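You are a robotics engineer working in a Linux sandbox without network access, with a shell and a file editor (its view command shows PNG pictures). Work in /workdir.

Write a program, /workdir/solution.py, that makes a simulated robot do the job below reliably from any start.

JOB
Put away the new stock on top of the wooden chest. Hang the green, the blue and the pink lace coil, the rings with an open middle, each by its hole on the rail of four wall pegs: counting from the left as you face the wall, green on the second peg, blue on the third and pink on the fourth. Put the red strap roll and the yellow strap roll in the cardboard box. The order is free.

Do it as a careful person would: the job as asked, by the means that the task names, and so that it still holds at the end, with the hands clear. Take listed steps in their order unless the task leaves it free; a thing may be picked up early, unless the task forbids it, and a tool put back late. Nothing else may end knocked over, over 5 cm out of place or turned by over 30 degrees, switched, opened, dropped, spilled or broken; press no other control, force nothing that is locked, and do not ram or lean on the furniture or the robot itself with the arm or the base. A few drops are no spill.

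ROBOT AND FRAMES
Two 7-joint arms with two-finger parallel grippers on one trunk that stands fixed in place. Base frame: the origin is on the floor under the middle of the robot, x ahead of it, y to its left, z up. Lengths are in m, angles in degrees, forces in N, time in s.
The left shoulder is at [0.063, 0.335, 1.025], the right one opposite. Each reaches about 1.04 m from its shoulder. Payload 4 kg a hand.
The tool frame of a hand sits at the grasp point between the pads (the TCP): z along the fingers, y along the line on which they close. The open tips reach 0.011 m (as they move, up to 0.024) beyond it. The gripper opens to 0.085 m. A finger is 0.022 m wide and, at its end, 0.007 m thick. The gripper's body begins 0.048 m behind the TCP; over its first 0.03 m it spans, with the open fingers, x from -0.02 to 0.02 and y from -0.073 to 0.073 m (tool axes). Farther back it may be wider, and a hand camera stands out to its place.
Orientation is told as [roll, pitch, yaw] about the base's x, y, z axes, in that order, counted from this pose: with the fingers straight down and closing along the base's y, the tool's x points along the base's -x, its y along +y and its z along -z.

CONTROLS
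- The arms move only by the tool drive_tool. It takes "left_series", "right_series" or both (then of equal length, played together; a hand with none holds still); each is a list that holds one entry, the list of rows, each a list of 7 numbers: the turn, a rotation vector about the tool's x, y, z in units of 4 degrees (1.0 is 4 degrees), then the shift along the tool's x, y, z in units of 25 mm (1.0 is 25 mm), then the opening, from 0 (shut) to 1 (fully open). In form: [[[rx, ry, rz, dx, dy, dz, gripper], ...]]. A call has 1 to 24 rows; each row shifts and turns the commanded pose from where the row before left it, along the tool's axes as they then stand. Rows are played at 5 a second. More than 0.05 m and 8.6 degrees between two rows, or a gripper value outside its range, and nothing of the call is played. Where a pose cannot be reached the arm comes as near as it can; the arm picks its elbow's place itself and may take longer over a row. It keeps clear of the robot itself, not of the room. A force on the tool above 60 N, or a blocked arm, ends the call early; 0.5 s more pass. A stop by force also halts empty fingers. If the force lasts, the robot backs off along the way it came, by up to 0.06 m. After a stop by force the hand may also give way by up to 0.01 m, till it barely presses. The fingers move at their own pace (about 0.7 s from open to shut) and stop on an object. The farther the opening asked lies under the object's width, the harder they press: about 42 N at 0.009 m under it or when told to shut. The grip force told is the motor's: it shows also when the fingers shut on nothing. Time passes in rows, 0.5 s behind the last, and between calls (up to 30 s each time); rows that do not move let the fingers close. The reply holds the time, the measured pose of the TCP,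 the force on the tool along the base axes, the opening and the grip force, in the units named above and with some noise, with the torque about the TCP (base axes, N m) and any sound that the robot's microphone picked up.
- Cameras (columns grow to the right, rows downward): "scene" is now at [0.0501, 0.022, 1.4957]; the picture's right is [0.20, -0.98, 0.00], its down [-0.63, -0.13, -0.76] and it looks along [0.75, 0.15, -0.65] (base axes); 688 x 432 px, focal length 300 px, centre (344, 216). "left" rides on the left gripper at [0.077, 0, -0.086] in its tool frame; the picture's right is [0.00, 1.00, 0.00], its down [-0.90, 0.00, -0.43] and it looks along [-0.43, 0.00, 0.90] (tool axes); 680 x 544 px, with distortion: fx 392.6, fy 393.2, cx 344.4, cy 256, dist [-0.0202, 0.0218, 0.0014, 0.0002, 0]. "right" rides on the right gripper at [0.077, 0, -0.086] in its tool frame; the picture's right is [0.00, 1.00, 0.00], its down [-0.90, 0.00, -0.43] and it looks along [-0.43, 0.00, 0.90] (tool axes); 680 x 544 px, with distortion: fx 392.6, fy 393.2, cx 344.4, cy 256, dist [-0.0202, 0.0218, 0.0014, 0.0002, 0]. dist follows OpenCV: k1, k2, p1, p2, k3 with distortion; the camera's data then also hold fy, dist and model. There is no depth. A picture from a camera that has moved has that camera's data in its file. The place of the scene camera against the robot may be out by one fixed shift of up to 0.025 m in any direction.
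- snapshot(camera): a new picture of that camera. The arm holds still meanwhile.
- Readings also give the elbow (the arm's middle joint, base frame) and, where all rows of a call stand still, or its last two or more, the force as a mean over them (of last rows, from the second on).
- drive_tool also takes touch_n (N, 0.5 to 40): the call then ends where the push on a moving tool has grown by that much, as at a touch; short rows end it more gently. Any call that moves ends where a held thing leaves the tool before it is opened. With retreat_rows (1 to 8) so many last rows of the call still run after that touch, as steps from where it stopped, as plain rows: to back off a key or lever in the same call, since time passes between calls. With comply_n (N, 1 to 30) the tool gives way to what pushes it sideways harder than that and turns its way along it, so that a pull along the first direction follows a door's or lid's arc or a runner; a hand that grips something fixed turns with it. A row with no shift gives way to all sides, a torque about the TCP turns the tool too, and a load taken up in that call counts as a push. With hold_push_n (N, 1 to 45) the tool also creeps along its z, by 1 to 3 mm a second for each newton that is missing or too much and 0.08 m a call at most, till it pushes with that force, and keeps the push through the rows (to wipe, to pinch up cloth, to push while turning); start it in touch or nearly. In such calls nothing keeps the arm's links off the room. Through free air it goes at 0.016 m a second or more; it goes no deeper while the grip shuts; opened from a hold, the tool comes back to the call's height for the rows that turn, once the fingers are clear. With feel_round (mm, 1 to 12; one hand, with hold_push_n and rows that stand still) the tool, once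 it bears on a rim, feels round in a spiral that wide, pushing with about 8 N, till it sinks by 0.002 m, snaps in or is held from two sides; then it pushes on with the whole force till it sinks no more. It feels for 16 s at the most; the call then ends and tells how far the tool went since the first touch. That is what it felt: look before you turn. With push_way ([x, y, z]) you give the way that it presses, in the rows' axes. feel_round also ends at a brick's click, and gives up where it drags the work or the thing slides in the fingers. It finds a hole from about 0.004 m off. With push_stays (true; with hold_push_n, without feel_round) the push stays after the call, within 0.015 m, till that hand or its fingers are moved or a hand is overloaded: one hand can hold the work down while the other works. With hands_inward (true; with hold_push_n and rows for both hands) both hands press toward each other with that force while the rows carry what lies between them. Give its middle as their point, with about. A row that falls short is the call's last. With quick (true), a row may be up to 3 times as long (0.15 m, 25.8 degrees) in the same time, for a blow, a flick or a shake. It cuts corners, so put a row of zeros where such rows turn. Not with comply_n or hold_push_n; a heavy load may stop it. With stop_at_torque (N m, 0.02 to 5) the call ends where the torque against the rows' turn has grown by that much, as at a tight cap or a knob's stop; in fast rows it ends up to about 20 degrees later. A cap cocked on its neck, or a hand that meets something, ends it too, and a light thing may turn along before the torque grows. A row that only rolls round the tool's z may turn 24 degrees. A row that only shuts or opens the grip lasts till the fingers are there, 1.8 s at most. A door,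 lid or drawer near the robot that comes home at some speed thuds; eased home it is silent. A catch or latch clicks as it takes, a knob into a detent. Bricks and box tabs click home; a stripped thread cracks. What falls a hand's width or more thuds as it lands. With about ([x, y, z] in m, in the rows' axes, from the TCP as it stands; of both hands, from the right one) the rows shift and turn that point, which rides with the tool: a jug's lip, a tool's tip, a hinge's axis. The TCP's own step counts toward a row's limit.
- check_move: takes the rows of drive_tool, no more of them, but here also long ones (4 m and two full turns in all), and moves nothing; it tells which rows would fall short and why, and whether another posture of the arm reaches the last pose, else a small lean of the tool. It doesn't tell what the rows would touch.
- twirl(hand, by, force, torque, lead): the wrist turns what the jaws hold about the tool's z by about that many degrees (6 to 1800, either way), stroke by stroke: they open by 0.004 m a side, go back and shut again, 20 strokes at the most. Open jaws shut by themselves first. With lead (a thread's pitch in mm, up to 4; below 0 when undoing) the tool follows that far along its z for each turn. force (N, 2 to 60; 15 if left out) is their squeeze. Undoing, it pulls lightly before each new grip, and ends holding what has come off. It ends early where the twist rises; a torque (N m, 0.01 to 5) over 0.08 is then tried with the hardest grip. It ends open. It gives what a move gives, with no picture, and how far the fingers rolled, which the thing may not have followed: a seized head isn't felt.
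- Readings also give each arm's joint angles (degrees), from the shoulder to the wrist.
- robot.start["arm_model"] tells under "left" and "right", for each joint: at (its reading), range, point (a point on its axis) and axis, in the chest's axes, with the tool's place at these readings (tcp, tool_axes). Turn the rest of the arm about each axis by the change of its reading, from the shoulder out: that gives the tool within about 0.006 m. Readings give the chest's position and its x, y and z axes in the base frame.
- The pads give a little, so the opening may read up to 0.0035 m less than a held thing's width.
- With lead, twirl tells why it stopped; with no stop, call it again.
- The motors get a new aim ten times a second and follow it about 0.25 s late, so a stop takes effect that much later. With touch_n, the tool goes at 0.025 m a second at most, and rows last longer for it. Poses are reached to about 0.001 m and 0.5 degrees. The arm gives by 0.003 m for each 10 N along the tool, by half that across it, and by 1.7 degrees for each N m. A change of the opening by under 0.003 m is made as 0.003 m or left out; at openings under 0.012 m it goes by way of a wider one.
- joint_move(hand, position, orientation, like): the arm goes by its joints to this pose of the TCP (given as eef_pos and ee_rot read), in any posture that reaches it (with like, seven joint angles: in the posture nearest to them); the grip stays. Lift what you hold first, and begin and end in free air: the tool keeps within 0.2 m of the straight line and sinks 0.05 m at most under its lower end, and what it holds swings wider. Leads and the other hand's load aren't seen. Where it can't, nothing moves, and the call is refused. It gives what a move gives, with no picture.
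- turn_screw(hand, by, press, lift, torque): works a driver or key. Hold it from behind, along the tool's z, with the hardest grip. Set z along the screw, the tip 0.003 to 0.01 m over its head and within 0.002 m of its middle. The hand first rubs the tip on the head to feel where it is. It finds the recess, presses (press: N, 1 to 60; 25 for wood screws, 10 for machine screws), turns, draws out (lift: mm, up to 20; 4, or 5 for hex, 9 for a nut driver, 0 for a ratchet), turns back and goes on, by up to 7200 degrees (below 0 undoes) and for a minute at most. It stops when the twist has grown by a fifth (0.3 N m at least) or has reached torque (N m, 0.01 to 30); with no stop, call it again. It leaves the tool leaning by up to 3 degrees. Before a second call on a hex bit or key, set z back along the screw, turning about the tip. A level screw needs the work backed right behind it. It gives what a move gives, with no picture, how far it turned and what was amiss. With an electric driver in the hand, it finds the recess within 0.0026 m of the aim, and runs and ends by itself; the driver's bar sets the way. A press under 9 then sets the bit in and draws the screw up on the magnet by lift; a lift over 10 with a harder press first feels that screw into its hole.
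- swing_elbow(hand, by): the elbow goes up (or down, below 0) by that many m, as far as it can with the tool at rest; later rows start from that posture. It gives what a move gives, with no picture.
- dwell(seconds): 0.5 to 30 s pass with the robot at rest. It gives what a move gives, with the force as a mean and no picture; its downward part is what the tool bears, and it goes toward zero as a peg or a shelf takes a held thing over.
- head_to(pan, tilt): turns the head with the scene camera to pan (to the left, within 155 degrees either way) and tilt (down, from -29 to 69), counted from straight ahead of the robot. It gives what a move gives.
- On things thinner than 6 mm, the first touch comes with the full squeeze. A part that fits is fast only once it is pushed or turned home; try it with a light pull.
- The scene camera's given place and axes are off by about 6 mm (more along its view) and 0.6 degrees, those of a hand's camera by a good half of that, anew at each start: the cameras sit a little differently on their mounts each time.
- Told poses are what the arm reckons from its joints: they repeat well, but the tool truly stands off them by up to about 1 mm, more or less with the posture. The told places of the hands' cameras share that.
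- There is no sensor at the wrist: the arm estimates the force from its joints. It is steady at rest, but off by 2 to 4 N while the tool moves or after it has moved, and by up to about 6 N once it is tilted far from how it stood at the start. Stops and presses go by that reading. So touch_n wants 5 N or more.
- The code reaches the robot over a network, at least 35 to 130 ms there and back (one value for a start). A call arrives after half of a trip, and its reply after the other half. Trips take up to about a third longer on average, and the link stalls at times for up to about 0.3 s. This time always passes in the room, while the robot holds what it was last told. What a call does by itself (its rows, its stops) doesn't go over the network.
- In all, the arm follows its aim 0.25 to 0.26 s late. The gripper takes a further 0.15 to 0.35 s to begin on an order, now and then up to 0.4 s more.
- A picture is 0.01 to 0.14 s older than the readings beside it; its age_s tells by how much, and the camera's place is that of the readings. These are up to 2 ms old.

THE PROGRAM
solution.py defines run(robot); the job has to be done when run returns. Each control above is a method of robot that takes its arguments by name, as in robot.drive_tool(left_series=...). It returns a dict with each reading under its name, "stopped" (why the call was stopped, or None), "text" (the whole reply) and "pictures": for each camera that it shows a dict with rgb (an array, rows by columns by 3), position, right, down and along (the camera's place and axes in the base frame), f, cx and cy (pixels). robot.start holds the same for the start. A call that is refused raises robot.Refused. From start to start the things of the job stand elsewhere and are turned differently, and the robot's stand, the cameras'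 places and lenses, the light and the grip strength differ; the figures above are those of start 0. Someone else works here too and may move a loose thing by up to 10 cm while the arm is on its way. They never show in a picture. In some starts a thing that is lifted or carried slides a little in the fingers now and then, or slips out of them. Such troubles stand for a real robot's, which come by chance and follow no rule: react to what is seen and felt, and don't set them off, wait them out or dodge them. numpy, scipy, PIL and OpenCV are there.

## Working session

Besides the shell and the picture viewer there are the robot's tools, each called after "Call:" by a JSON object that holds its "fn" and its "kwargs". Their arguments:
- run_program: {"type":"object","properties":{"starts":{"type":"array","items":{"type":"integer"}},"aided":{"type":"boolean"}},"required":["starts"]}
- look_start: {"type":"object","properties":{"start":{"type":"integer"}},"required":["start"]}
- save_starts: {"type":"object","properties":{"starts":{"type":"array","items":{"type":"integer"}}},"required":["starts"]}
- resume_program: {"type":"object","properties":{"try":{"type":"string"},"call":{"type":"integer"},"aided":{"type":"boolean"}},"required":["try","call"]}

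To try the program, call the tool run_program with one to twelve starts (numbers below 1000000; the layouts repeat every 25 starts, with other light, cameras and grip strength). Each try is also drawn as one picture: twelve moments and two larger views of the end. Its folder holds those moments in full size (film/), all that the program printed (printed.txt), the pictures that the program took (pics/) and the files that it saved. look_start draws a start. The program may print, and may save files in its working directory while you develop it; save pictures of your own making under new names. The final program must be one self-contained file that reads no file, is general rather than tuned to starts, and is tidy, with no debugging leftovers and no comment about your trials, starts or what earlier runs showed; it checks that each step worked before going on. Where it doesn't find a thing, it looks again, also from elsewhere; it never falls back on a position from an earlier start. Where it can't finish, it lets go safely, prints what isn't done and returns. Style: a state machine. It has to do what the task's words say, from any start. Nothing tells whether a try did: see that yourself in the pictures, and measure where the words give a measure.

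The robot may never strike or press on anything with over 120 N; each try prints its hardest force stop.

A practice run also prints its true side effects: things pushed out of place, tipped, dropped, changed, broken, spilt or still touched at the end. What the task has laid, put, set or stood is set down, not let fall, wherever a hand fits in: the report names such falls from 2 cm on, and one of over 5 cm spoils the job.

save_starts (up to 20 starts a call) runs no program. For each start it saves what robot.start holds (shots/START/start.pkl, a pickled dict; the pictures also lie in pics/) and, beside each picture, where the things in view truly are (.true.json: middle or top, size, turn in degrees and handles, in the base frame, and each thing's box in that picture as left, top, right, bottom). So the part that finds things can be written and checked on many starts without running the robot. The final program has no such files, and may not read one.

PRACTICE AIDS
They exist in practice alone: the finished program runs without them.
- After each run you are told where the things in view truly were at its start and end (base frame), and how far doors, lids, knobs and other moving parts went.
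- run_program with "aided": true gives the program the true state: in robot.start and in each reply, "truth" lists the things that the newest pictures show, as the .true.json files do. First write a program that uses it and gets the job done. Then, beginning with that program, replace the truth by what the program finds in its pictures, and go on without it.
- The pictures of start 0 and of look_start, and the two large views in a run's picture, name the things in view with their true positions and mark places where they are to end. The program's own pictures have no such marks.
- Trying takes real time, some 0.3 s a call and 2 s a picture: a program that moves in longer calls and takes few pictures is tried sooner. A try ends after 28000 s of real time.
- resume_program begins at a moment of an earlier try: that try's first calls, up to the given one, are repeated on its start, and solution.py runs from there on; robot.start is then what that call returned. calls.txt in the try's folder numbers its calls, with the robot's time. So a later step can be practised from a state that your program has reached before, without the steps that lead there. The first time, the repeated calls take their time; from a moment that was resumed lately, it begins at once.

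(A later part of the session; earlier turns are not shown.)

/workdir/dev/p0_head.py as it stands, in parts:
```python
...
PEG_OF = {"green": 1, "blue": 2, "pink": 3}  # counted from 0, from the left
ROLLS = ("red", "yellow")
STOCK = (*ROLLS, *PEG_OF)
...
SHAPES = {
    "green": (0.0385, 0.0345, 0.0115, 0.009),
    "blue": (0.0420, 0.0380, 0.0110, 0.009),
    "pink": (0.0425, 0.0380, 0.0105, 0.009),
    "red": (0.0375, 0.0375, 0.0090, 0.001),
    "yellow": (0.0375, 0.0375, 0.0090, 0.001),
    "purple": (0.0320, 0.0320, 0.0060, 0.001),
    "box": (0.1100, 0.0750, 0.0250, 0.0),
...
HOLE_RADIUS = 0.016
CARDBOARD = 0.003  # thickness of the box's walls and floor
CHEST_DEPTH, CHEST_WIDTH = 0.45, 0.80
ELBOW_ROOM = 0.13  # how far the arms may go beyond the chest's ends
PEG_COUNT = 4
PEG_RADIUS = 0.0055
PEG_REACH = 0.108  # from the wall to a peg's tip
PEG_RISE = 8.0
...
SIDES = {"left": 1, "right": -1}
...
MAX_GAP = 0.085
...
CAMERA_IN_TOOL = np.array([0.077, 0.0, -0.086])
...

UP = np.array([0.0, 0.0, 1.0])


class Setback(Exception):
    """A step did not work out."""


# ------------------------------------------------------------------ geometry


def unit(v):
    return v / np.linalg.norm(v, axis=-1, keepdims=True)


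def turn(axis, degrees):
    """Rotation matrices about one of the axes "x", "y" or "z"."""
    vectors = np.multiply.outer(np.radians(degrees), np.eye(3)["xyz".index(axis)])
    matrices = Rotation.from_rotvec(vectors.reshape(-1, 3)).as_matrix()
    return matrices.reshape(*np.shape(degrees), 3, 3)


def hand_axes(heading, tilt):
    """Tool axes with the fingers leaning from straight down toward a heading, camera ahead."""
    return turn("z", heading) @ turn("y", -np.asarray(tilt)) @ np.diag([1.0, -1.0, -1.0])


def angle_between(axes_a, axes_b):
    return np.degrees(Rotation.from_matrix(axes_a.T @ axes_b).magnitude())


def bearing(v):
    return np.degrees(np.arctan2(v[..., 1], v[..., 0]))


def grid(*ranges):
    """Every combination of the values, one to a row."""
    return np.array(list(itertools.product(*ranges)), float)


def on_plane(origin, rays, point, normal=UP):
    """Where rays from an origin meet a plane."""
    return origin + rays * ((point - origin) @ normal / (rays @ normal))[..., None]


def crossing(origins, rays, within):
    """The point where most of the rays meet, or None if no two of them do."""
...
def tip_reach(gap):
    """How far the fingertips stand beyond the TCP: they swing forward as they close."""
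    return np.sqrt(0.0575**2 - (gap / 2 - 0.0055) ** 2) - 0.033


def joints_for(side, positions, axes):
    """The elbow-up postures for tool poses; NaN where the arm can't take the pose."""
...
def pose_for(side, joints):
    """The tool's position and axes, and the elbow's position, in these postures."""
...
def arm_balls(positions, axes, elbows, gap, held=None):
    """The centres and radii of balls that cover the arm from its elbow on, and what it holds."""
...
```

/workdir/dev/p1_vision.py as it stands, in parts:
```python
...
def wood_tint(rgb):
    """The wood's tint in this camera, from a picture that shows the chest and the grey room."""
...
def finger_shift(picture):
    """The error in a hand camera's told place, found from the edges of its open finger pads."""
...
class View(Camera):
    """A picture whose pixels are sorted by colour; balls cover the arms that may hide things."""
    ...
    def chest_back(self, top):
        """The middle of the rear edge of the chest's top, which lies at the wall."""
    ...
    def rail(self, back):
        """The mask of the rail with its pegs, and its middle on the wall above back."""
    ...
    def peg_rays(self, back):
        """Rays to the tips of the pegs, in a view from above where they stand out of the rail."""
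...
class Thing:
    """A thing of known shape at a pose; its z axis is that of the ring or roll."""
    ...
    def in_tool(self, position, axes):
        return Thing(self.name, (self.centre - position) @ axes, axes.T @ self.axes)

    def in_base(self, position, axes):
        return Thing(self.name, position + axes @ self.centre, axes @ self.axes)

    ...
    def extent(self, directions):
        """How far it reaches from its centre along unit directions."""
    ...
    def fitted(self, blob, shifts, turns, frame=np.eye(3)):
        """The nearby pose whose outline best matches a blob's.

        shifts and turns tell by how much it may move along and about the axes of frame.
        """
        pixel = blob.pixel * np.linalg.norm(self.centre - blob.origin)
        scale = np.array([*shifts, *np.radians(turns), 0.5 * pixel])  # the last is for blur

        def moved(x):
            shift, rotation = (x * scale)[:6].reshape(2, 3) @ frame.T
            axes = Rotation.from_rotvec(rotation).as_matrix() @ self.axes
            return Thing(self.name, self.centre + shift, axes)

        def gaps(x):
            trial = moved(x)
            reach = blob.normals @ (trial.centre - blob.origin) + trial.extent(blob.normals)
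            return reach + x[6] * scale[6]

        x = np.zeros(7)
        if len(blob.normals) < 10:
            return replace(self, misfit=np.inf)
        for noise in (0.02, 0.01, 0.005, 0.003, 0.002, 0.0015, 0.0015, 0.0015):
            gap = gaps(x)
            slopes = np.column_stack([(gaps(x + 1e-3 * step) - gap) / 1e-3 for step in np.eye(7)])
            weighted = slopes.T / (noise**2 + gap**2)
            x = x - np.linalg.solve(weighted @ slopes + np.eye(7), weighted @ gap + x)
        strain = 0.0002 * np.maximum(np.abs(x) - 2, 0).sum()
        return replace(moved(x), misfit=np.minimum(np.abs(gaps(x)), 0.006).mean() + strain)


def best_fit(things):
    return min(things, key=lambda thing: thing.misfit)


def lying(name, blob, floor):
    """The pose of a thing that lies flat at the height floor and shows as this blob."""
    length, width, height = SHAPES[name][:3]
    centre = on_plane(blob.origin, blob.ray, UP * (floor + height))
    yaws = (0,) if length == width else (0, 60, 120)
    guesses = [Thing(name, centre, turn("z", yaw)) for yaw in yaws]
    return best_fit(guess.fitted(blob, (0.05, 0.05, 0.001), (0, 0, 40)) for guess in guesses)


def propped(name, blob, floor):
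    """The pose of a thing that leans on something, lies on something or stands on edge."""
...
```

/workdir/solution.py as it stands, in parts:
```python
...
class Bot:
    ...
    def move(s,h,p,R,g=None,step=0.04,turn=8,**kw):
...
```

View /tmp/m.png

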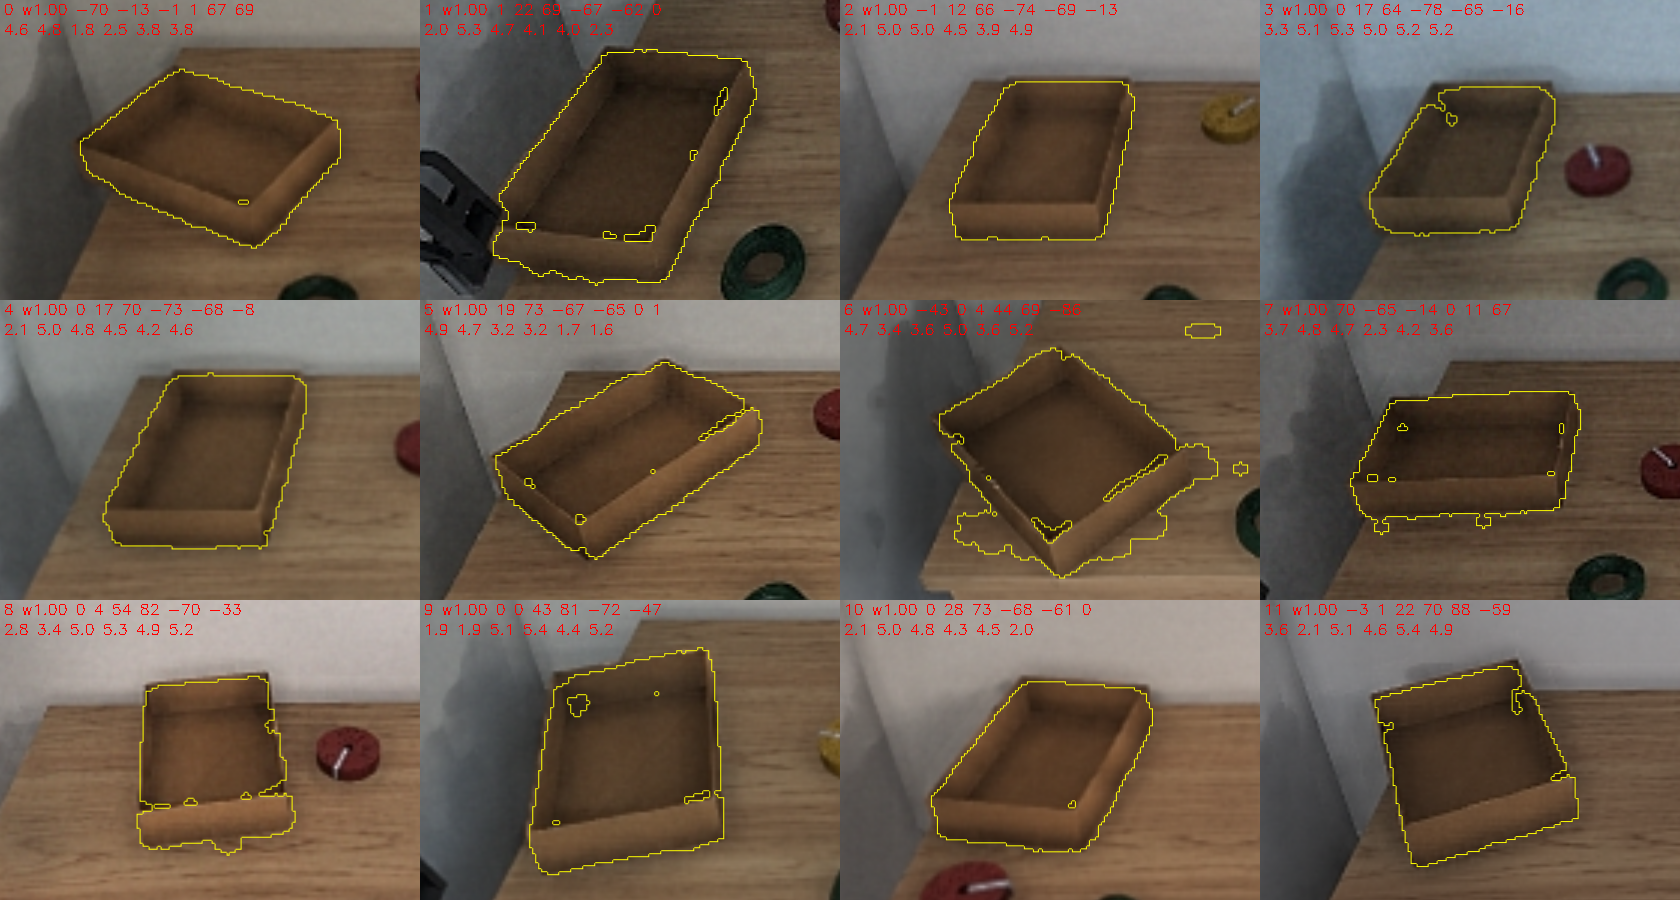

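```bash
cd /workdir; python3 - <<'E'
s=open('dev/p0_head.py').read()
s=s.replace('(0.0385, 0.0345, 0.0115, 0.009)','(0.0385, 0.0345, 0.0115, 0.011)').replace('(0.0420, 0.0380, 0.0110, 0.009)','(0.0420, 0.0380, 0.0110, 0.011)').replace('(0.0425, 0.0380, 0.0105, 0.009)','(0.0425, 0.0380, 0.0105, 0.010)').replace('(0.0320, 0.0320, 0.0060, 0.001)','(0.0310, 0.0310, 0.0060, 0.001)').replace('PEG_REACH = 0.108','PEG_REACH = 0.107')
open('dev/p0_head.py','w').write(s)
s=open('dev/p1_vision.py').read()
s=s.replace('''0.5 * pixel])  # the last is for blur''','''0.5])  # the last is the blur, in pixels''').replace('return reach + x[6] * scale[6]','return reach - pixel * (1 + x[6] * scale[6])')
s=s.replace('yaws = (0,) if length == width else (0, 60, 120)','yaws = (0,) if length == width else range(0, 180, 30)')
s=s.replace('(0.02, 0.01, 0.005, 0.003, 0.002, 0.0015, 0.0015, 0.0015)','(0.03, 0.02, 0.01, 0.005, 0.003, 0.002, 0.0015, 0.0015, 0.0015)')
open('dev/p1_vision.py','w').write(s)
E
cat > dev/p2_room.py <<'E'
# ------------------------------------------------------------------ the room


@dataclass
class Solid:
    """An obstacle: a block, or a cylinder about its z axis."""

    centre: np.ndarray
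    axes: np.ndarray
    half: np.ndarray
    round: bool = False

    def distance(self, points):
        local = np.abs((points - self.centre) @ self.axes)
        if self.round:
            local[..., 0], local[..., 1] = np.hypot(local[..., 0], local[..., 1]), 0
        beyond = local - self.half
        return np.linalg.norm(np.maximum(beyond, 0), axis=-1) + np.minimum(beyond.max(axis=-1), 0)


def solids_of(thing):
    if thing.name != "box":
        return [Solid(thing.centre, thing.axes, thing.half, round=True)]
    walls = []
    for way, sign in itertools.product(np.eye(3)[:2], (1, -1)):
        middle = sign * way * (thing.half - CARDBOARD / 2)
        half = np.where(way, CARDBOARD / 2, thing.half)
        walls.append(Solid(thing.centre + thing.axes @ middle, thing.axes, half))
    return walls


class Room:
    """What is known of the chest, the wall, the pegs and the loose things."""

    def __init__(self, back):
        self.origin = back  # where the chest's top meets the wall, under the rail's middle
        self.axes = np.eye(3)  # into the wall, to the left, up
        self.pegs = []  # their tips, from left to right
        self.things = {}

    @property
    def top(self):
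        return self.origin[2]

    @property
    def heading(self):
        return bearing(self.axes[:, 0])

    @property
    def peg_axes(self):
        """Axes whose z runs along a peg toward the wall and whose x points upward."""
        return hand_axes(self.heading, 90 - PEG_RISE)

    def local(self, points):
        return (points - self.origin) @ self.axes

    def point(self, local):
        return self.origin + np.asarray(local) @ self.axes.T

    def set_pegs(self, tips):
        self.pegs = tips
        self.axes = turn("z", bearing(tips[0] - tips[-1]) - 90)
        self.origin = np.append((np.mean(tips, axis=0) + PEG_REACH * self.axes[:, 0])[:2], self.top)

    def over_chest(self, points, margin=0.0):
        ahead, left, _ = np.moveaxis(self.local(points), -1, 0)
        return (np.abs(ahead + CHEST_DEPTH / 2) < CHEST_DEPTH / 2 - margin) & (
            np.abs(left) < CHEST_WIDTH / 2 - margin
        )

    def over_box(self, point):
        box = self.things.get("box")
        return bool(box and (np.abs(box.local(point)) < box.half)[:2].all())

    def floor_under(self, point):
        return self.top + CARDBOARD * self.over_box(point)

    def is_hung(self, name):
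        return name in self.things and self.things[name].centre[2] > self.top + 0.15

    def is_done(self, name):
        if name in PEG_OF or name not in self.things:
            return self.is_hung(name)
        centre = self.things[name].centre
        return self.over_box(centre) and centre[2] < self.top + 2 * SHAPES["box"][2] - 0.005

    def solids(self, but=None):
        solids = [s for name, thing in self.things.items() if name != but for s in solids_of(thing)]
        for tip in self.pegs:
            half = np.array([PEG_RADIUS, PEG_RADIUS, PEG_REACH / 2])
            solids.append(Solid(tip + self.peg_axes[:, 2] * half[2], self.peg_axes, half, round=True))
        if len(self.pegs):
            middle = np.append(self.origin[:2], self.pegs[0][2] - 0.005)
            solids.append(Solid(middle, self.axes, np.array([0.022, CHEST_WIDTH / 2, 0.04])))
        return solids

    def clearance(self, balls, solids):
        """The least room around the balls of each pose; the top counts as a little lower."""
        centres, radii = balls
        ahead, left, height = np.moveaxis(self.local(centres), -1, 0)
        bounds = [-ahead, CHEST_WIDTH / 2 + ELBOW_ROOM - np.abs(left), height + 0.012]
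        least = np.min(bounds + [solid.distance(centres) for solid in solids], axis=0)
        return (least - radii).min(axis=-1)

    def pose_of(self, name, blob):
        """Where a thing would be that shows as this blob: hung, flat or propped up."""
        if name in PEG_OF and len(self.pegs):
            middle = self.pegs[PEG_OF[name]] + self.peg_axes @ [-HOLE_RADIUS, 0, 0.05]
            if np.linalg.norm(np.cross(middle - blob.origin, blob.ray)) < 0.045:
                hung = Thing(name, middle, self.peg_axes)
                return hung.fitted(blob, (0.01, 0.01, 0.02), (15, 15, 40), self.peg_axes)
        spot = on_plane(blob.origin, blob.ray, self.origin + 0.02 * UP)
        if blob.ray[2] > 0 or not self.over_chest(spot, -0.04):
            return None
        if name == "box":
            return lying(name, blob, self.top)
        flat = lying(name, blob, self.floor_under(spot))
        if flat.misfit < 0.0018 or blob.whole < 0.6:
            return flat
        other = propped(name, blob, self.floor_under(spot))
        return other if other.misfit < 0.55 * flat.misfit else flat

    def observe(self, view, names=SHAPES):
        """Bring the things' poses up to date from a view; returns those that it shows."""
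        seen = {}
        for name in names:
            options = [(self.pose_of(name, b), b) for b in view.blobs(name) if b.whole > 0.35]
            options = [option for option in options if option[0] and option[0].misfit < MISFIT]
            if not options:
                continue
            thing, blob = min(options, key=lambda option: option[0].misfit / option[1].whole)
            thing.doubt = 4 * blob.pixel * np.linalg.norm(thing.centre - view.origin) / blob.whole
            seen[name] = thing
            old = self.things.get(name)
            if not old or thing.doubt < 1.5 * old.doubt or not agree(old, thing, 1.5 * thing.doubt):
                self.things[name] = thing
        return seen


def agree(a, b, within):
    """Whether two poses of a thing are the same, as far as its outline tells."""
    ways = turn("z", np.arange(0, 360, 15))[:, :, 0]
    return np.abs(ways @ (a.centre - b.centre) + a.extent(ways) - b.extent(ways)).max() < within


# ------------------------------------------------------------------ the arms


class Link:
    """The robot's controls, and its newest readings."""

    def __init__(self, robot):
        self.robot = robot
        self.reading = dict(robot.start)

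    def call(self, control, **arguments):
        """Use a control; returns whether it ended at the touch that was asked for."""
        try:
            reply = getattr(self.robot, control)(**arguments)
        except self.robot.Refused as refusal:
            raise Setback(f"{control} was refused: {refusal}") from refusal
        self.reading.update(reply)
        stopped = reply.get("stopped")
        if stopped and "as was asked" not in stopped:
            raise Setback(stopped)
        return bool(stopped)

    def picture(self, camera):
        self.call("snapshot", camera=camera)
        return self.reading["pictures"][camera]


class Arm:
    """One arm, with what its hand holds, as a thing in the tool frame."""

    def __init__(self, link, side):
        self.link, self.side, self.sign = link, side, SIDES[side]
        self.opening = MAX_GAP
        self.held = None

    def read(self, name):
        return np.array(self.link.reading[f"{self.side}_{name}"], float)

    @property
    def gap(self):
        return float(self.read("finger_gap"))

    @property
    def pose(self):
        rotation = Rotation.from_euler("xyz", self.read("ee_rot"), degrees=True)
        return self.read("eef_pos"), rotation.as_matrix() @ np.diag([-1.0, 1.0, -1.0])

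    @property
    def park_pose(self):
        return np.array([0.33, 0.33 * self.sign, 1.10]), hand_axes(0, 10)

    def balls(self):
        return arm_balls(*self.pose, self.read("elbow"), self.gap)

    def solid(self):
        """The hand and wrist as an obstacle to the other arm."""
        position, axes = self.pose
        return Solid(position - 0.17 * axes[:, 2], axes, np.array([0.1, 0.1, 0.2]), round=True)

    def is_at(self, position, axes, within=0.004, degrees=4):
        here, now = self.pose
        return np.linalg.norm(here - position) < within and angle_between(now, axes) < degrees

    def play(self, rows, **options):
        rows = [[*map(float, row), self.opening / MAX_GAP] for row in rows]
        return self.link.call("drive_tool", **{f"{self.side}_series": [rows]}, **options)

    def grip(self, opening):
        self.opening = float(opening)
        self.play(np.zeros((3, 6)))

    def slide(self, position, axes=None, step=0.02, touch=None):
        """Go straight to a pose; returns whether a touch of that force ended the move."""
        here, now = self.pose
        axes = now if axes is None else axes
        rotation = Rotation.from_matrix(now.T @ axes).as_rotvec(degrees=True)
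        count = int(max(np.linalg.norm(position - here) / step, np.linalg.norm(rotation) / 6)) + 1
        done = Rotation.from_rotvec(np.outer(np.arange(count) / count, rotation), degrees=True)
        shifts = done.inv().apply((position - here) @ now)
        rows = np.column_stack([np.tile(rotation / 4, (count, 1)), shifts / 0.025]) / count
        for first in range(0, count, 24):
            if self.play(rows[first : first + 24], **({"touch_n": touch} if touch else {})):
                return True
        self.check_arrival(position, axes)
        return False

    def swing(self, joints):
        """Go to a posture by the joints, in pieces short enough to keep to the expected path."""
        start = self.read("joint angles")
        pieces = int(np.abs(joints - start)[:6].max() / 50) + 1
        for posture in np.linspace(start, joints, pieces + 1)[1:]:
            position, axes, _ = pose_for(self.side, posture)
            rotation = Rotation.from_matrix(axes @ np.diag([-1.0, 1.0, -1.0]))
            self.link.call(
                "joint_move",
                hand=self.side,
                position=position.tolist(),
                orientation=rotation.as_euler("xyz", degrees=True).tolist(),
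                like=posture.tolist(),
            )
        self.check_arrival(position, axes)

    def check_arrival(self, position, axes):
        if not self.is_at(position, axes, within=0.008):
            raise Setback(f"the {self.side} arm fell short")


# ------------------------------------------------------------------ planning


@dataclass
class Plan:
    """A tool pose at which to take or leave a thing."""

    cost: float
    position: np.ndarray
    axes: np.ndarray
    arm: Arm = None
    opening: float = MAX_GAP  # of the fingers on the way in and out
    width: float = 0.0  # of what they close on
    direct: bool = True  # whether the thing can go to its goal in this grasp

    @property
    def hover(self):
        return self.position + HOVER * UP, self.axes


def cheapest(costs, positions, axes):
    best = np.argmin(costs)
    return Plan(costs[best], positions[best], axes[best])


class Planner:
    """Chooses grasps, places and routes that the arms can reach and that are clear of the room."""

    def __init__(self, room, arms):
        self.room, self.arms = room, arms

    def obstacles(self, arm, but):
        return self.room.solids(but) + [other.solid() for other in self.arms if other is not arm]

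    def costs(self, arm, positions, axes, ways, gap, but, held=None):
        """How awkward it is to take each pose at each of the offsets; infinite if it can't be."""
        costs = np.zeros(len(positions))
        solids = self.obstacles(arm, but)
        least = np.full(len(positions), ROOMY)
        for offset in ways:
            live = np.flatnonzero(least > TIGHT)
            joints = joints_for(arm.side, positions[live] + offset, axes[live])
            reached = ~np.isnan(joints[:, 0])
            least[live[~reached]] = 0
            live, joints = live[reached], joints[reached]
            balls = arm_balls(*pose_for(arm.side, joints), gap, held)
            least[live] = np.minimum(least[live], self.room.clearance(balls, solids))
            strain = np.maximum(28 - joints[:, 3], 0) / 7 + (joints[:, 4] / 70) ** 2
            costs[live] = np.maximum(costs[live], strain + (joints[:, 6] / 150) ** 2)
        return np.where(least > TIGHT, costs + 4 * ((ROOMY - least) / ROOMY) ** 2 * 2, np.inf)

    def grasp(self, thing):
        """The best way to take a thing from above, or None."""
        rim = 2 * thing.half[1] - 2 * HOLE_RADIUS
        plans = [self.grasp_across(arm, thing) for arm in self.arms]
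        if thing.name in PEG_OF and min(plan.cost for plan in plans) > RELAY_COST + 4:
            for arm, side in itertools.product(self.arms, (1, -1)):
                offset = side * (HOLE_RADIUS + rim / 4)
                plan = cheapest(*self.holds(arm, thing, offset, rim / 2, rim / 2 + 0.018)[:3])
                cost = plan.cost + RELAY_COST + 4
                plans.append(Plan(cost, plan.position, plan.axes, arm, rim / 2 + 0.018, rim / 2, False))
        best = min(plans, key=lambda plan: plan.cost)
        return best if np.isfinite(best.cost) else None

    def holds(self, arm, thing, offset, width, opening):
        """Costs, poses and tilts of grasps along a level line through a thing's centre."""
        headings, tilts = grid(range(-180, 180, 5), TILTS).T
        axes = hand_axes(headings, tilts)
        pinch = thing.centre + offset * axes[..., 1]
        lowest = self.room.floor_under(thing.centre) + 0.01 + 0.005 * np.sin(np.radians(tilts))
        pinch[:, 2] = np.maximum(thing.centre[2] - 0.001, lowest)
        positions = pinch - (tip_reach(width) - 0.007) * axes[..., 2]
        excess = 2 * (thing.extent(axes[..., 1]) - thing.half[1])
        fits = (np.abs(axes[..., 1] @ thing.axes[:, 2]) < 0.25) & (width + excess < 0.079)
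        costs = np.full(len(axes), np.inf)
        costs[fits] = self.costs(arm, positions[fits], axes[fits], DESCENT, opening, thing.name)
        turning = np.linalg.norm(axes - arm.pose[1], axis=(1, 2)) / 3
        distance = np.linalg.norm(thing.centre - arm.pose[0])
        return costs + excess / 0.002 + tilts / 25 + turning + 3 * distance, positions, axes, tilts

    def grasp_across(self, arm, thing):
        """The best grasp of a thing's outline, counting what it then takes to put it away."""
        width = 2 * thing.half[1]
        costs, positions, axes, tilts = self.holds(arm, thing, 0.0, width, MAX_GAP)
        best = Plan(np.inf, None, None)
        for tilt in TILTS:
            plan = cheapest(np.where(tilts == tilt, costs, np.inf), positions, axes)
            if plan.cost < best.cost:
                held = thing.in_tool(plan.position, plan.axes)
                onward = self.goal(arm, held).cost if thing.lean < 20 else np.inf
                cost, direct = plan.cost + min(onward, RELAY_COST), onward < RELAY_COST
                if cost < best.cost:
                    best = Plan(cost, plan.position, plan.axes, arm, MAX_GAP, width, direct)
        return best

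    def goal(self, arm, held):
        return self.hanging(arm, held) if held.name in PEG_OF else self.boxing(arm, held)

    def hanging(self, arm, held):
        """The pose in which the held coil is threaded on its peg."""
        peg_axes = self.room.peg_axes
        middle = self.room.pegs[PEG_OF[held.name]] + THREADED * peg_axes[:, 2]
        turns, nods = grid((0, -8, 8), (0, -8, 8)).T
        axes = hand_axes(self.room.heading + turns, 90 - PEG_RISE + level_tilt(held) + nods)
        positions = middle - axes @ held.centre
        ways = np.outer((0, 0.5, 1), -STAND_OFF * peg_axes[:, 2])
        costs = self.costs(arm, positions, axes, ways, MAX_GAP, held.name)
        return cheapest(costs + (np.abs(turns) + np.abs(nods)) / 6, positions, axes)

    def settings(self, arm, held, floors, headings, opening):
        """Costs and poses, by spot and heading, for setting the held thing down on these points."""
        axes = hand_axes(headings, np.clip(level_tilt(held), TILTS[0], TILTS[-1]))
        rest = held.extent(axes[0, 2]) * UP
        positions = (floors[:, None] + rest - axes @ held.centre).reshape(-1, 3)
        axes = np.tile(axes, (len(floors), 1, 1))
        costs = self.costs(arm, positions, axes, DESCENT, opening, held.name, held)
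        costs += np.linalg.norm(axes - arm.pose[1], axis=(1, 2)) / 6
        return costs.reshape(len(floors), -1), positions, axes

    def boxing(self, arm, held):
        """The pose that sets the held roll down in the box and leaves room for the other one."""
        box = self.room.things.get("box")
        if not box:
            return Plan(np.inf, None, None)
        spots = grid(np.linspace(-0.06, 0.06, 13), (-0.025, -0.012, 0, 0.012, 0.025), [0])
        floors = box.centre + spots @ box.axes.T + (CARDBOARD - box.half[2]) * UP
        headings = bearing(box.axes[:, 0]) + np.arange(0, 360, 15)
        costs, positions, axes = self.settings(arm, held, floors, headings, MAX_GAP)
        boxed = [self.room.things[n] for n in ROLLS if n != held.name and self.room.is_done(n)]
        if not boxed:
            apart = np.linalg.norm(spots[:, None] - spots, axis=2) > 2 * held.half[0] + ROOMY
            second = np.where(apart, costs.min(axis=1), np.inf).min(axis=1)
            costs = (costs + np.minimum(second, 8)[:, None]) / 2
        plan = cheapest(costs.ravel(), positions, axes)
        if boxed and boxed[0].lean < 20 and not np.isfinite(plan.cost):
            on_top = boxed[0].centre + (boxed[0].half[2] + ROOMY) * UP
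            costs, positions, axes = self.settings(arm, held, on_top[None], headings, MAX_GAP)
            plan = cheapest(costs.ravel(), positions - ROOMY * UP, axes)
        return plan

    def free_spots(self):
        """Points on the top, and how far each is from the best place for either hand to work."""
        local = grid(np.arange(-0.38, -0.19, 0.03), np.arange(-0.3, 0.31, 0.03), [0])
        spots = self.room.point(local)
        costs = 12 * np.hypot(local[:, 0] + 0.33, spots[:, 1] / 2)
        for solid in self.room.solids():
            costs += np.maximum(0.1 - solid.distance(spots + 0.01 * UP), 0) * 80
        costs += [np.inf if self.room.over_box(spot) else 0 for spot in spots]
        order = np.argsort(costs)[:40]
        return spots[order], costs[order]

    def relay(self, arm, held, opening):
        """The pose that sets the held thing down on a free spot."""
        spots, spot_costs = self.free_spots()
        headings = np.arange(-180, 180, 15)
        costs, positions, axes = self.settings(arm, held, spots, headings, opening)
        askew = np.abs((axes @ held.axes[:, 0]) @ self.room.axes[:, 1]) * (held.name in PEG_OF)
        return cheapest((costs + spot_costs[:, None]).ravel() + askew, positions, axes)

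    def route(self, arm, position, axes):
        """Postures that lead to a pose, by way of points farther back or up where needed."""
        start, goal = arm.read("joint angles"), joints_for(arm.side, position, axes)
        if np.isnan(goal).any():
            raise Setback(f"the {arm.side} arm can't reach there")
        solids = self.obstacles(arm, arm.held and arm.held.name)

        def clearance(path):
            poses = pose_for(arm.side, path)
            return self.room.clearance(arm_balls(*poses, arm.gap, arm.held), solids).min()

        def detours(position, axes):
            postures = joints_for(arm.side, position + DETOURS, np.array([axes] * len(DETOURS)))
            return [[]] + [[posture] for posture in postures if not np.isnan(posture).any()]

        ends = clearance(np.array([start, goal]))
        routes = [a + b + [goal] for a in detours(*arm.pose) for b in detours(position, axes)]
        best, best_room = None, -np.inf
        for route in sorted(routes, key=len):
            legs = itertools.pairwise([start, *route])
            room = clearance(np.concatenate([np.linspace(a, b, 20) for a, b in legs]))
            if room > best_room + 0.002:
                best, best_room = route, room
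            if best_room > min(0.025, ends - 0.004):
                break
        if best_room < min(0, ends - 0.004):
            raise Setback(f"there is no clear way for the {arm.side} arm")
        return best


def level_tilt(held):
    """The tilt of the hand at which the thing that it holds lies level."""
    axis = held.axes[:, 2] * np.sign(held.axes[2, 2])
    return np.degrees(np.arctan2(-axis[0], axis[2]))


E
cat > dev/p3_job.py <<'E'
# ------------------------------------------------------------------- the job


class State(Enum):
    FIND_CHEST = auto()
    FIND_PEGS = auto()
    FEEL_TOP = auto()
    SURVEY = auto()
    SEARCH = auto()
    AIM = auto()
    GRASP = auto()
    HANG = auto()
    BOX = auto()
    RELAY = auto()
    RECOVER = auto()
    FINISH = auto()


class Job:
    """The state machine: each state is the method of its name, and returns the next state."""

    def __init__(self, robot):
        self.link = Link(robot)
        self.arms = [Arm(self.link, side) for side in SIDES]
        self.room = self.planner = None
        self.shift = {}  # by camera: the error in its told place
        self.wood = {}  # by camera: the wood's tint
        self.stage = State.FIND_CHEST  # where to go on after a setback
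        self.tries = Counter()  # by thing and by stage
        self.arm = self.arms[0]  # the one at work
        self.target = self.plan = None
        self.searched = False

    def run(self):
        state = self.stage
        while state:
            try:
                state = getattr(self, state.name.lower())()
            except Setback as setback:
                print(f"{state.name}: {setback}")
                self.tries["setbacks"] += 1
                state = State.RECOVER if self.tries["setbacks"] < MAX_SETBACKS else State.FINISH

    # ---- moving and looking

    def travel(self, arm, position, axes):
        if arm is not self.arm:
            self.park(self.arm)
            self.arm = arm
        if arm.is_at(position, axes, within=0.03, degrees=12):
            arm.slide(position, axes)
            return
        for joints in self.planner.route(arm, position, axes):
            arm.swing(joints)

    def park(self, arm):
        if not arm.is_at(*arm.park_pose, within=0.02):
            self.travel(arm, *arm.park_pose)

    def view(self, camera):
        picture = self.link.picture(camera)
        if camera not in self.wood:
            self.wood[camera] = wood_tint(picture["rgb"])
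            self.shift[camera] = finger_shift(picture) if camera in SIDES else np.zeros(3)
        balls = [np.concatenate(part) for part in zip(*(arm.balls() for arm in self.arms))]
        return View(picture, self.shift[camera], self.wood[camera], balls)

    def view_from(self, arm, lens, heading, tilt):
        axes = hand_axes(heading, tilt)
        self.travel(arm, lens - axes @ CAMERA_IN_TOOL, axes)
        return self.view(arm.side)

    def look_in_hand(self):
        """Measure how the held thing sits in the fingers now."""
        arm, pose = self.arm, self.arm.pose
        prior = arm.held.in_base(*pose)
        blobs = self.view(arm.side).blobs(prior.name)
        fits = [prior.fitted(b, (0.008, 0.001, 0.003), (3, 12, 20), pose[1]) for b in blobs]
        if not fits or best_fit(fits).misfit > MISFIT:
            raise Setback(f"the {prior.name} one is not in the hand as it should be")
        return best_fit(fits).in_tool(*pose)

    # ---- measuring the room

    def find_chest(self):
        """Find the top's height from the things on it, with both hands' cameras, then the wall."""
        ahead, aside, tilt = OVERVIEWS[self.tries[State.FIND_CHEST] % len(OVERVIEWS)]
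        self.tries[State.FIND_CHEST] += 1
        views = []
        for arm in self.arms:
            position = np.array([ahead, aside * arm.sign, 1.22])
            arm.swing(joints_for(arm.side, position, hand_axes(-15 * arm.sign, tilt)))
            views.append(self.view(arm.side))
        heights = []
        for name in STOCK:
            blobs = [b for view in views for b in view.blobs(name)[:1] if b.whole > 0.8]
            centre = crossing([b.origin for b in blobs], [b.ray for b in blobs], 0.006)
            heights += [] if centre is None else [centre[2] - SHAPES[name][2]]
        if len(heights) < 2 or np.ptp(heights) > 0.03:
            raise Setback("the things on the chest are not clearly seen")
        top = np.percentile(heights, 75)
        for arm in self.arms:
            arm.swing(joints_for(arm.side, *arm.park_pose))
        self.link.call("head_to", pan=0, tilt=35)
        head = self.view("scene")
        room = Room(head.rail(head.chest_back(top))[1] * [1, 1, 0] + top * UP)
        for view in views:
            room.observe(view)
        known = [(t.centre, head.blobs(name)) for name, t in room.things.items() if name != "box"]
        pairs = [
            (centre, max((b.ray for b in blobs), key=lambda ray: ray @ (centre - head.origin)))
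            for centre, blobs in known
            if blobs
        ]
        lens = crossing(*zip(*pairs), 0.008) if len(pairs) > 2 else None
        if lens is None or np.linalg.norm(lens - head.origin) > 0.07:
            raise Setback("the head's picture doesn't match the hands'")
        self.shift["scene"] += (lens - head.origin) @ head.axes
        head.origin = lens
        self.rail = head.rail(head.chest_back(top))[1]
        room.origin[:2] = self.rail[:2]
        self.room, self.planner = room, Planner(room, self.arms)
        self.stage = State.FIND_PEGS
        return self.stage

    def find_pegs(self):
        """Triangulate the pegs' tips from views down on the rail."""
        back, up = PEG_VIEWS[self.tries[State.FIND_PEGS] % len(PEG_VIEWS)]
        self.tries[State.FIND_PEGS] += 1
        sights = []
        for arm, aside in itertools.product(self.arms, (0.17, 0.05)):
            lens = self.rail + [-back, aside * arm.sign, up]
            view = self.view_from(arm, lens, -12 * arm.sign, 68)
            sights += [(view.origin, ray) for ray in view.peg_rays(self.room.origin)]
        tip_plane = self.room.point([-PEG_REACH, 0, 0]), self.room.axes[:, 0]
        sights.sort(key=lambda sight: -on_plane(*sight, *tip_plane)[1])
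        across = [on_plane(*sight, *tip_plane)[1] for sight in sights]
        groups = np.split(np.array(sights), np.flatnonzero(np.diff(across) < -0.04) + 1)
        tips = [crossing(group[:, 0], group[:, 1], 0.004) for group in groups if len(group) > 2]
        tips = np.array([tip for tip in tips if tip is not None])
        if len(tips) != PEG_COUNT or np.ptp(np.diff(tips, axis=0), axis=0).max() > 0.012:
            raise Setback("the pegs are not clearly seen")
        self.room.set_pegs(tips)
        self.stage = State.FEEL_TOP
        return self.stage

    def feel_top(self):
        """Touch a free spot of the top with shut fingers, for its exact height."""
        arm, room = self.arm, self.room
        self.tries[State.FEEL_TOP] += 1
        spots, costs = self.planner.free_spots()
        axes = np.array([hand_axes(room.heading, 0)] * len(spots))
        positions = spots + tip_reach(0) * UP
        costs = costs + self.planner.costs(arm, positions, axes, DESCENT, MAX_GAP, None)
        plan = cheapest(costs, positions, axes)
        self.travel(arm, *plan.hover)
        arm.grip(0)
        touched = self.lower(plan.position, 0.012, 0.015)
        height = arm.pose[0][2] - tip_reach(0)
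        arm.slide(*plan.hover)
        arm.grip(MAX_GAP)
        if not touched or abs(height - room.top) > 0.009:
            raise Setback("the top was not felt where it was seen")
        for thing in room.things.values():
            thing.centre[2] += height - room.top
        room.origin[2] = height
        self.stage = State.SURVEY
        return self.stage

    # ---- finding the next thing

    def survey(self):
        """With the arms out of the way, see what lies where, and choose what to do next."""
        room = self.room
        for arm in self.arms:
            self.park(arm)
        if not self.searched:
            boxed = [name for name in ROLLS if room.is_done(name)]
            seen = room.observe(self.view("scene"), ["box", *STOCK, "purple"])
            if len(boxed) == len(ROLLS) and seen.keys() & boxed:
                seen.update({name: room.things[name] for name in boxed})  # one may hide the other
            lost = [name for name in ("box", *STOCK) if name not in seen]
            for name in lost:
                room.things.pop(name, None)
            if any(self.tries[name] < MAX_TRIES for name in lost):
                return State.SEARCH
        self.searched = False
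        for name in sorted(STOCK, key=lambda name: self.tries[name] // 3):
            if name in room.things and not room.is_done(name) and self.tries[name] < MAX_TRIES:
                self.tries[name] += 1
                self.target = name
                return State.AIM
        return State.FINISH

    def search(self):
        """Look from the hands for what the head doesn't see."""
        room = self.room
        for (back, aside, height, tilt), arm in itertools.product(SEARCH_VIEWS, self.arms):
            if room.things.keys() >= {"box", *STOCK}:
                break
            lens = room.point([-back, aside * arm.sign, height])
            room.observe(self.view_from(arm, lens, room.heading - 12 * arm.sign, tilt))
        for name in {"box", *STOCK} - room.things.keys():
            self.tries[name] += MAX_TRIES // 2
        self.searched = True
        return State.SURVEY

    # ---- taking a thing

    def aim(self):
        """Hover over the target until a picture bears out the grasp that was planned."""
        name, room = self.target, self.room
        for _ in range(8):
            planned = room.things[name]
            self.plan = plan = self.planner.grasp(planned)
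            if not plan:
                raise Setback(f"there is no way to grasp the {name} one")
            self.travel(plan.arm, *plan.hover)
            if name not in room.observe(self.view(plan.arm.side)):
                raise Setback(f"the {name} one is not under the hand")
            if planned.doubt < 0.004 and agree(planned, room.things[name], 0.0025):
                return State.GRASP
        raise Setback(f"the {name} one doesn't lie still")

    def grasp(self):
        """Go down round the target, close on it and lift it."""
        arm, plan, thing = self.arm, self.plan, self.room.things[self.target]
        if plan.opening != arm.opening:
            arm.grip(plan.opening)
        if arm.slide(plan.position, plan.axes, step=0.005, touch=GUARD):
            raise Setback("the fingers met something on the way down")
        arm.held = thing.in_tool(*arm.pose)
        try:
            seen = self.look_in_hand()
        finally:
            arm.held = None
        if np.linalg.norm(seen.in_base(*arm.pose).centre - thing.centre) > 0.007:
            raise Setback(f"the {thing.name} one is no longer between the fingers")
        arm.grip(0)
        if not -0.009 < arm.gap - plan.width < 0.008:
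            raise Setback(f"the fingers closed to {arm.gap:.3f} m")
        arm.held = replace(seen, centre=seen.centre * [1, not plan.width > 0.05, 1])
        del self.room.things[thing.name]
        arm.slide(*plan.hover)
        if not plan.direct:
            return State.RELAY
        return State.HANG if thing.name in PEG_OF else State.BOX

    # ---- putting it away

    def hang(self):
        """Thread the held coil on its peg, lower it till the peg bears it, and let go."""
        arm, room = self.arm, self.room
        back = -STAND_OFF * room.peg_axes[:, 2]
        for _ in range(4):
            plan = self.planner.hanging(arm, arm.held)
            if not np.isfinite(plan.cost):
                return State.RELAY
            if arm.is_at(plan.position + back, plan.axes, within=0.003, degrees=10):
                break
            self.travel(arm, plan.position + back, plan.axes)
            arm.held = self.look_in_hand()
        if arm.slide(arm.pose[0] - back, step=0.005, touch=GENTLE):
            raise Setback("the coil met the peg's tip")
        threaded = self.look_in_hand()
        if np.linalg.norm(threaded.centre - arm.held.centre) > 0.005:
            raise Setback("the coil shifted at the peg")
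        if not arm.slide(arm.pose[0] - (HOLE_RADIUS + 0.007) * UP, step=0.001, touch=GENTLE):
            raise Setback("the peg does not bear the coil")
        self.release()
        arm.slide(arm.pose[0] + back)
        return State.SURVEY

    def box(self):
        """Carry the held roll over the box, wherever that stands by then, and set it down."""
        arm, room = self.arm, self.room
        others = [name for name in SHAPES if name != arm.held.name]
        room.observe(self.view("scene"), others)
        for _ in range(4):
            planned = room.things["box"]
            plan = self.planner.boxing(arm, arm.held)
            if not np.isfinite(plan.cost):
                return State.RELAY
            self.travel(arm, *plan.hover)
            arm.held = self.look_in_hand()
            room.observe(self.view("scene"), others)
            room.observe(self.view(arm.side), others)
            if agree(planned, room.things["box"], 0.004):
                self.set_down(plan)
                return State.SURVEY
        raise Setback("the box doesn't stand still")

    def relay(self):
        """Set the held thing down on a free spot, to be taken anew."""
        arm = self.arm
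        plan = self.planner.relay(arm, arm.held, self.plan.opening)
        if not np.isfinite(plan.cost):
            raise Setback("there is no free spot")
        self.travel(arm, *plan.hover)
        self.set_down(plan)
        return State.SURVEY

    def lower(self, position, above, below):
        """Go down till something is touched, slowly from just above a position to just below it."""
        arm = self.arm
        return arm.slide(position + above * UP, step=0.005, touch=GUARD) or arm.slide(
            position - below * UP, step=0.001, touch=GENTLE
        )

    def set_down(self, plan):
        if not self.lower(plan.position, 0.008, 0.01):
            raise Setback("nothing bears the thing")
        if self.arm.pose[0][2] > plan.position[2] + 0.014:
            raise Setback("something is in the way")
        self.release(self.plan.opening)
        self.arm.slide(*plan.hover)

    def release(self, opening=MAX_GAP):
        arm = self.arm
        held, arm.held = arm.held, None
        arm.grip(opening)
        self.room.things[held.name] = replace(held.in_base(*arm.pose), doubt=0.004)

    # ---- when a step fails

    def back_off(self):
        """Move the hand clear: back from the pegs, or up from the top."""
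        arm, room = self.arm, self.room
        position, axes = arm.pose
        ahead, _, height = room.local(position)
        if height < HOVER:
            arm.slide(position + (HOVER + 0.02 - height) * UP)
        elif axes[2, 2] > -0.5 and ahead > -PEG_REACH - 0.05:
            arm.slide(position - (ahead + PEG_REACH + 0.06) * room.peg_axes[:, 2])

    def recover(self):
        """Get to a safe state, with empty and open hands, and take up the work again."""
        arm = self.arm
        if arm.held and arm.gap < 0.008:
            arm.held = None
        if not arm.held:
            arm.grip(max(arm.opening, min(arm.gap + 0.012, MAX_GAP)))
        if self.room:
            self.back_off()
        if arm.held:
            return State.RELAY
        arm.grip(MAX_GAP)
        return self.stage if self.tries[self.stage] < MAX_TRIES else State.FINISH

    def finish(self):
        """Tell what is not done."""
        for name in STOCK:
            if not (self.room and self.room.is_done(name)):
                print(f"Not done: the {name} {'lace coil' if name in PEG_OF else 'strap roll'}")


def run(robot):
    Job(robot).run()
E
python3 - <<'E'
s=open('/workdir/dev/p0_head.py').read()
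s=s.replace('''UP = np.array([0.0, 0.0, 1.0])

''','''UP = np.array([0.0, 0.0, 1.0])

# --------------------------------------------------------------- how to work

GUARD, GENTLE = 9, 5  # the force that ends a brisk move, and a slow one
HOVER = 0.08  # how high a hand stays over the pose in which it takes or leaves a thing
DESCENT = np.outer((0, 0.3, 0.6, 1), HOVER * UP)
TILTS = (0, 10, 20, 30, 40, 50)
TIGHT, ROOMY = 0.0015, 0.012  # the least and the wished-for clearance
RELAY_COST = 12
THREADED = 0.043  # how far beyond the peg's tip a coil is hung
STAND_OFF = 0.085  # how far back from there the hand lines up
DETOURS = np.array([[0, 0, 0.07], [-0.08, 0, 0], [-0.1, 0, 0.08], [-0.2, 0, 0.1]])
MISFIT = 0.0038  # the worst match of an outline that still counts as the thing
MAX_TRIES, MAX_SETBACKS = 8, 30

# Places to look from; the later ones serve when the first has not been enough.
OVERVIEWS = ((0.45, 0.25, 55), (0.42, 0.18, 60), (0.48, 0.2, 50))  # ahead, aside, tilt
PEG_VIEWS = ((0.35, 0.305), (0.32, 0.31), (0.37, 0.29))  # back and up from the rail
SEARCH_VIEWS = ((0.45, 0.22, 0.46, 55), (0.27, 0.2, 0.42, 45))  # back, aside, up, tilt

''')
open('/workdir/dev/p0_head.py','w').write(s)
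E
cat > dev/dbg.py <<'E'


# ===== development only =====
import pickle as _pk, time as _time, traceback as _tb
_LOG = open("log.txt", "w")
def _log(*a):
    print(*a, file=_LOG, flush=True)
np.set_printoptions(precision=4, suppress=True, linewidth=220)
def _fmt(t):
    return "%s %s yaw %.0f lean %.0f mf %.1f dbt %.1f" % (t.name, t.centre, bearing(t.axes[:, 0]) % 180, t.lean, t.misfit * 1e3, t.doubt * 1e3)
_N = [0]; _JOB = [None]; _TRUTH = [None]
_call = Link.call
def _lcall(self, control, **a):
    try:
        return _call(self, control, **a)
    finally:
        _N[0] += 1; r = self.reading
        h = a.get("hand") or ("left" if "left_series" in a else "right" if "right_series" in a else None)
        if h: _log("  #%d %.1f %s %s p %s rpy %s q %s F %s gap %s %s" % (_N[0], r["clock"], control[:5], h[0], r[h + "_eef_pos"], r[h + "_ee_rot"], [int(x) for x in r[h + "_joint angles"]], r[h + "_contact_force"], r[h + "_finger_gap"], r["stopped"] or ""))
        else: _log("  #%d %s %s" % (_N[0], control, a))
        if control == "snapshot": _TRUTH[0] = r.get("truth")
Link.call = _lcall
def _near(t):
    c = [x for x in (_TRUTH[0] or []) if "centre" in x and "drawer" not in x["name"]]
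    if not c: return ""
    x = min(c, key=lambda x: np.linalg.norm(t.centre - x["centre"]))
    return " | true %s yaw %.0f tilt %s err %s" % (x["centre"], x["yaw"] % 180, x.get("tilt"), np.round((t.centre - x["centre"]) * 1e3, 1))
_obs = Room.observe
def _lobs(self, view, *a):
    seen = _obs(self, view, *a)
    for t in seen.values(): _log("      seen", _fmt(t), "*" if self.things.get(t.name) is t else "", _near(t))
    return seen
Room.observe = _lobs
_lih = Job.look_in_hand
def _llih(self, *a):
    t = _lih(self, *a); w = t.in_base(*self.arm.pose)
    _log("      in hand", t.centre, "level tilt %.0f" % level_tilt(t), "yaw %.0f" % (bearing(t.axes[:, 0]) % 180), _near(w)); return t
Job.look_in_hand = _llih
for _n in ("grasp", "boxing", "hanging", "relay"):
    def _w(f, n):
        def g(self, *a):
            self.depth = getattr(self, "depth", 0) + 1; t0 = _time.time()
            try: p = f(self, *a)
            finally: self.depth -= 1
            if not self.depth:
                if p is None or p.position is None: _log("      plan", n, None)
                else: _log("      plan %s cost %.1f %s %s heading %.0f tilt %.0f open %.3f direct %s (%.1fs)" % (n, p.cost, p.arm.side if p.arm else "", p.position, bearing(p.axes[:, 1]) + 90, np.degrees(np.arctan2(p.axes[2, 0], -p.axes[2, 2])), p.opening, p.direct, _time.time() - t0))
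            return p
        return g
    setattr(Planner, _n, _w(getattr(Planner, _n), _n))
for _s in State:
    def _w(f, s):
        def g(self):
            _log("==", s.name, self.target, "call", _N[0])
            if s is State.SURVEY or s is State.AIM:
                link, self.link.robot = self.link.robot, None
                _pk.dump(self, open("job_%03d.pkl" % _N[0], "wb")); self.link.robot = link
            try: return f(self)
            except Setback as e:
                _log("!! SETBACK", s.name, e); raise
            except Exception:
                _log(_tb.format_exc()); raise
            finally:
                if s in (State.FIND_PEGS, State.FEEL_TOP) and self.room: _log("   room", self.room.origin, self.room.heading, np.array(self.room.pegs).ravel(), self.shift)
        return g
    setattr(Job, _s.name.lower(), _w(getattr(Job, _s.name.lower()), _s))
E
cat > dev/build.sh <<'E'
#!/bin/bash
cd /workdir; cat dev/p0_head.py dev/p1_vision.py dev/p2_room.py dev/p3_job.py > dev/vis.py
if [ "$1" = final ]; then cp dev/vis.py solution.py; else cat dev/vis.py dev/dbg.py > solution.py; fi
python3 -m py_compile solution.py && wc -l solution.py
E
chmod +x dev/build.sh; python3 - <<'E'
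s=open('/workdir/dev/dbg.py').read()
a=s.index('            if s is State.SURVEY or s is State.AIM:'); b=s.index('            try: return f(self)\n')
s=s[:a]+'''            if s is State.SURVEY or s is State.AIM:
                _pk.dump(dict(origin=self.room.origin, axes=self.room.axes, pegs=self.room.pegs, things={k: vars(v) for k, v in self.room.things.items()}, shift=self.shift, wood=self.wood, reading={k: v for k, v in self.link.reading.items() if k != "pictures"}), open("job_%03d.pkl" % _N[0], "wb"))
'''+s[b:]
open('/workdir/dev/dbg.py','w').write(s)
E
dev/build.sh
```

```text
1376 solution.py
```

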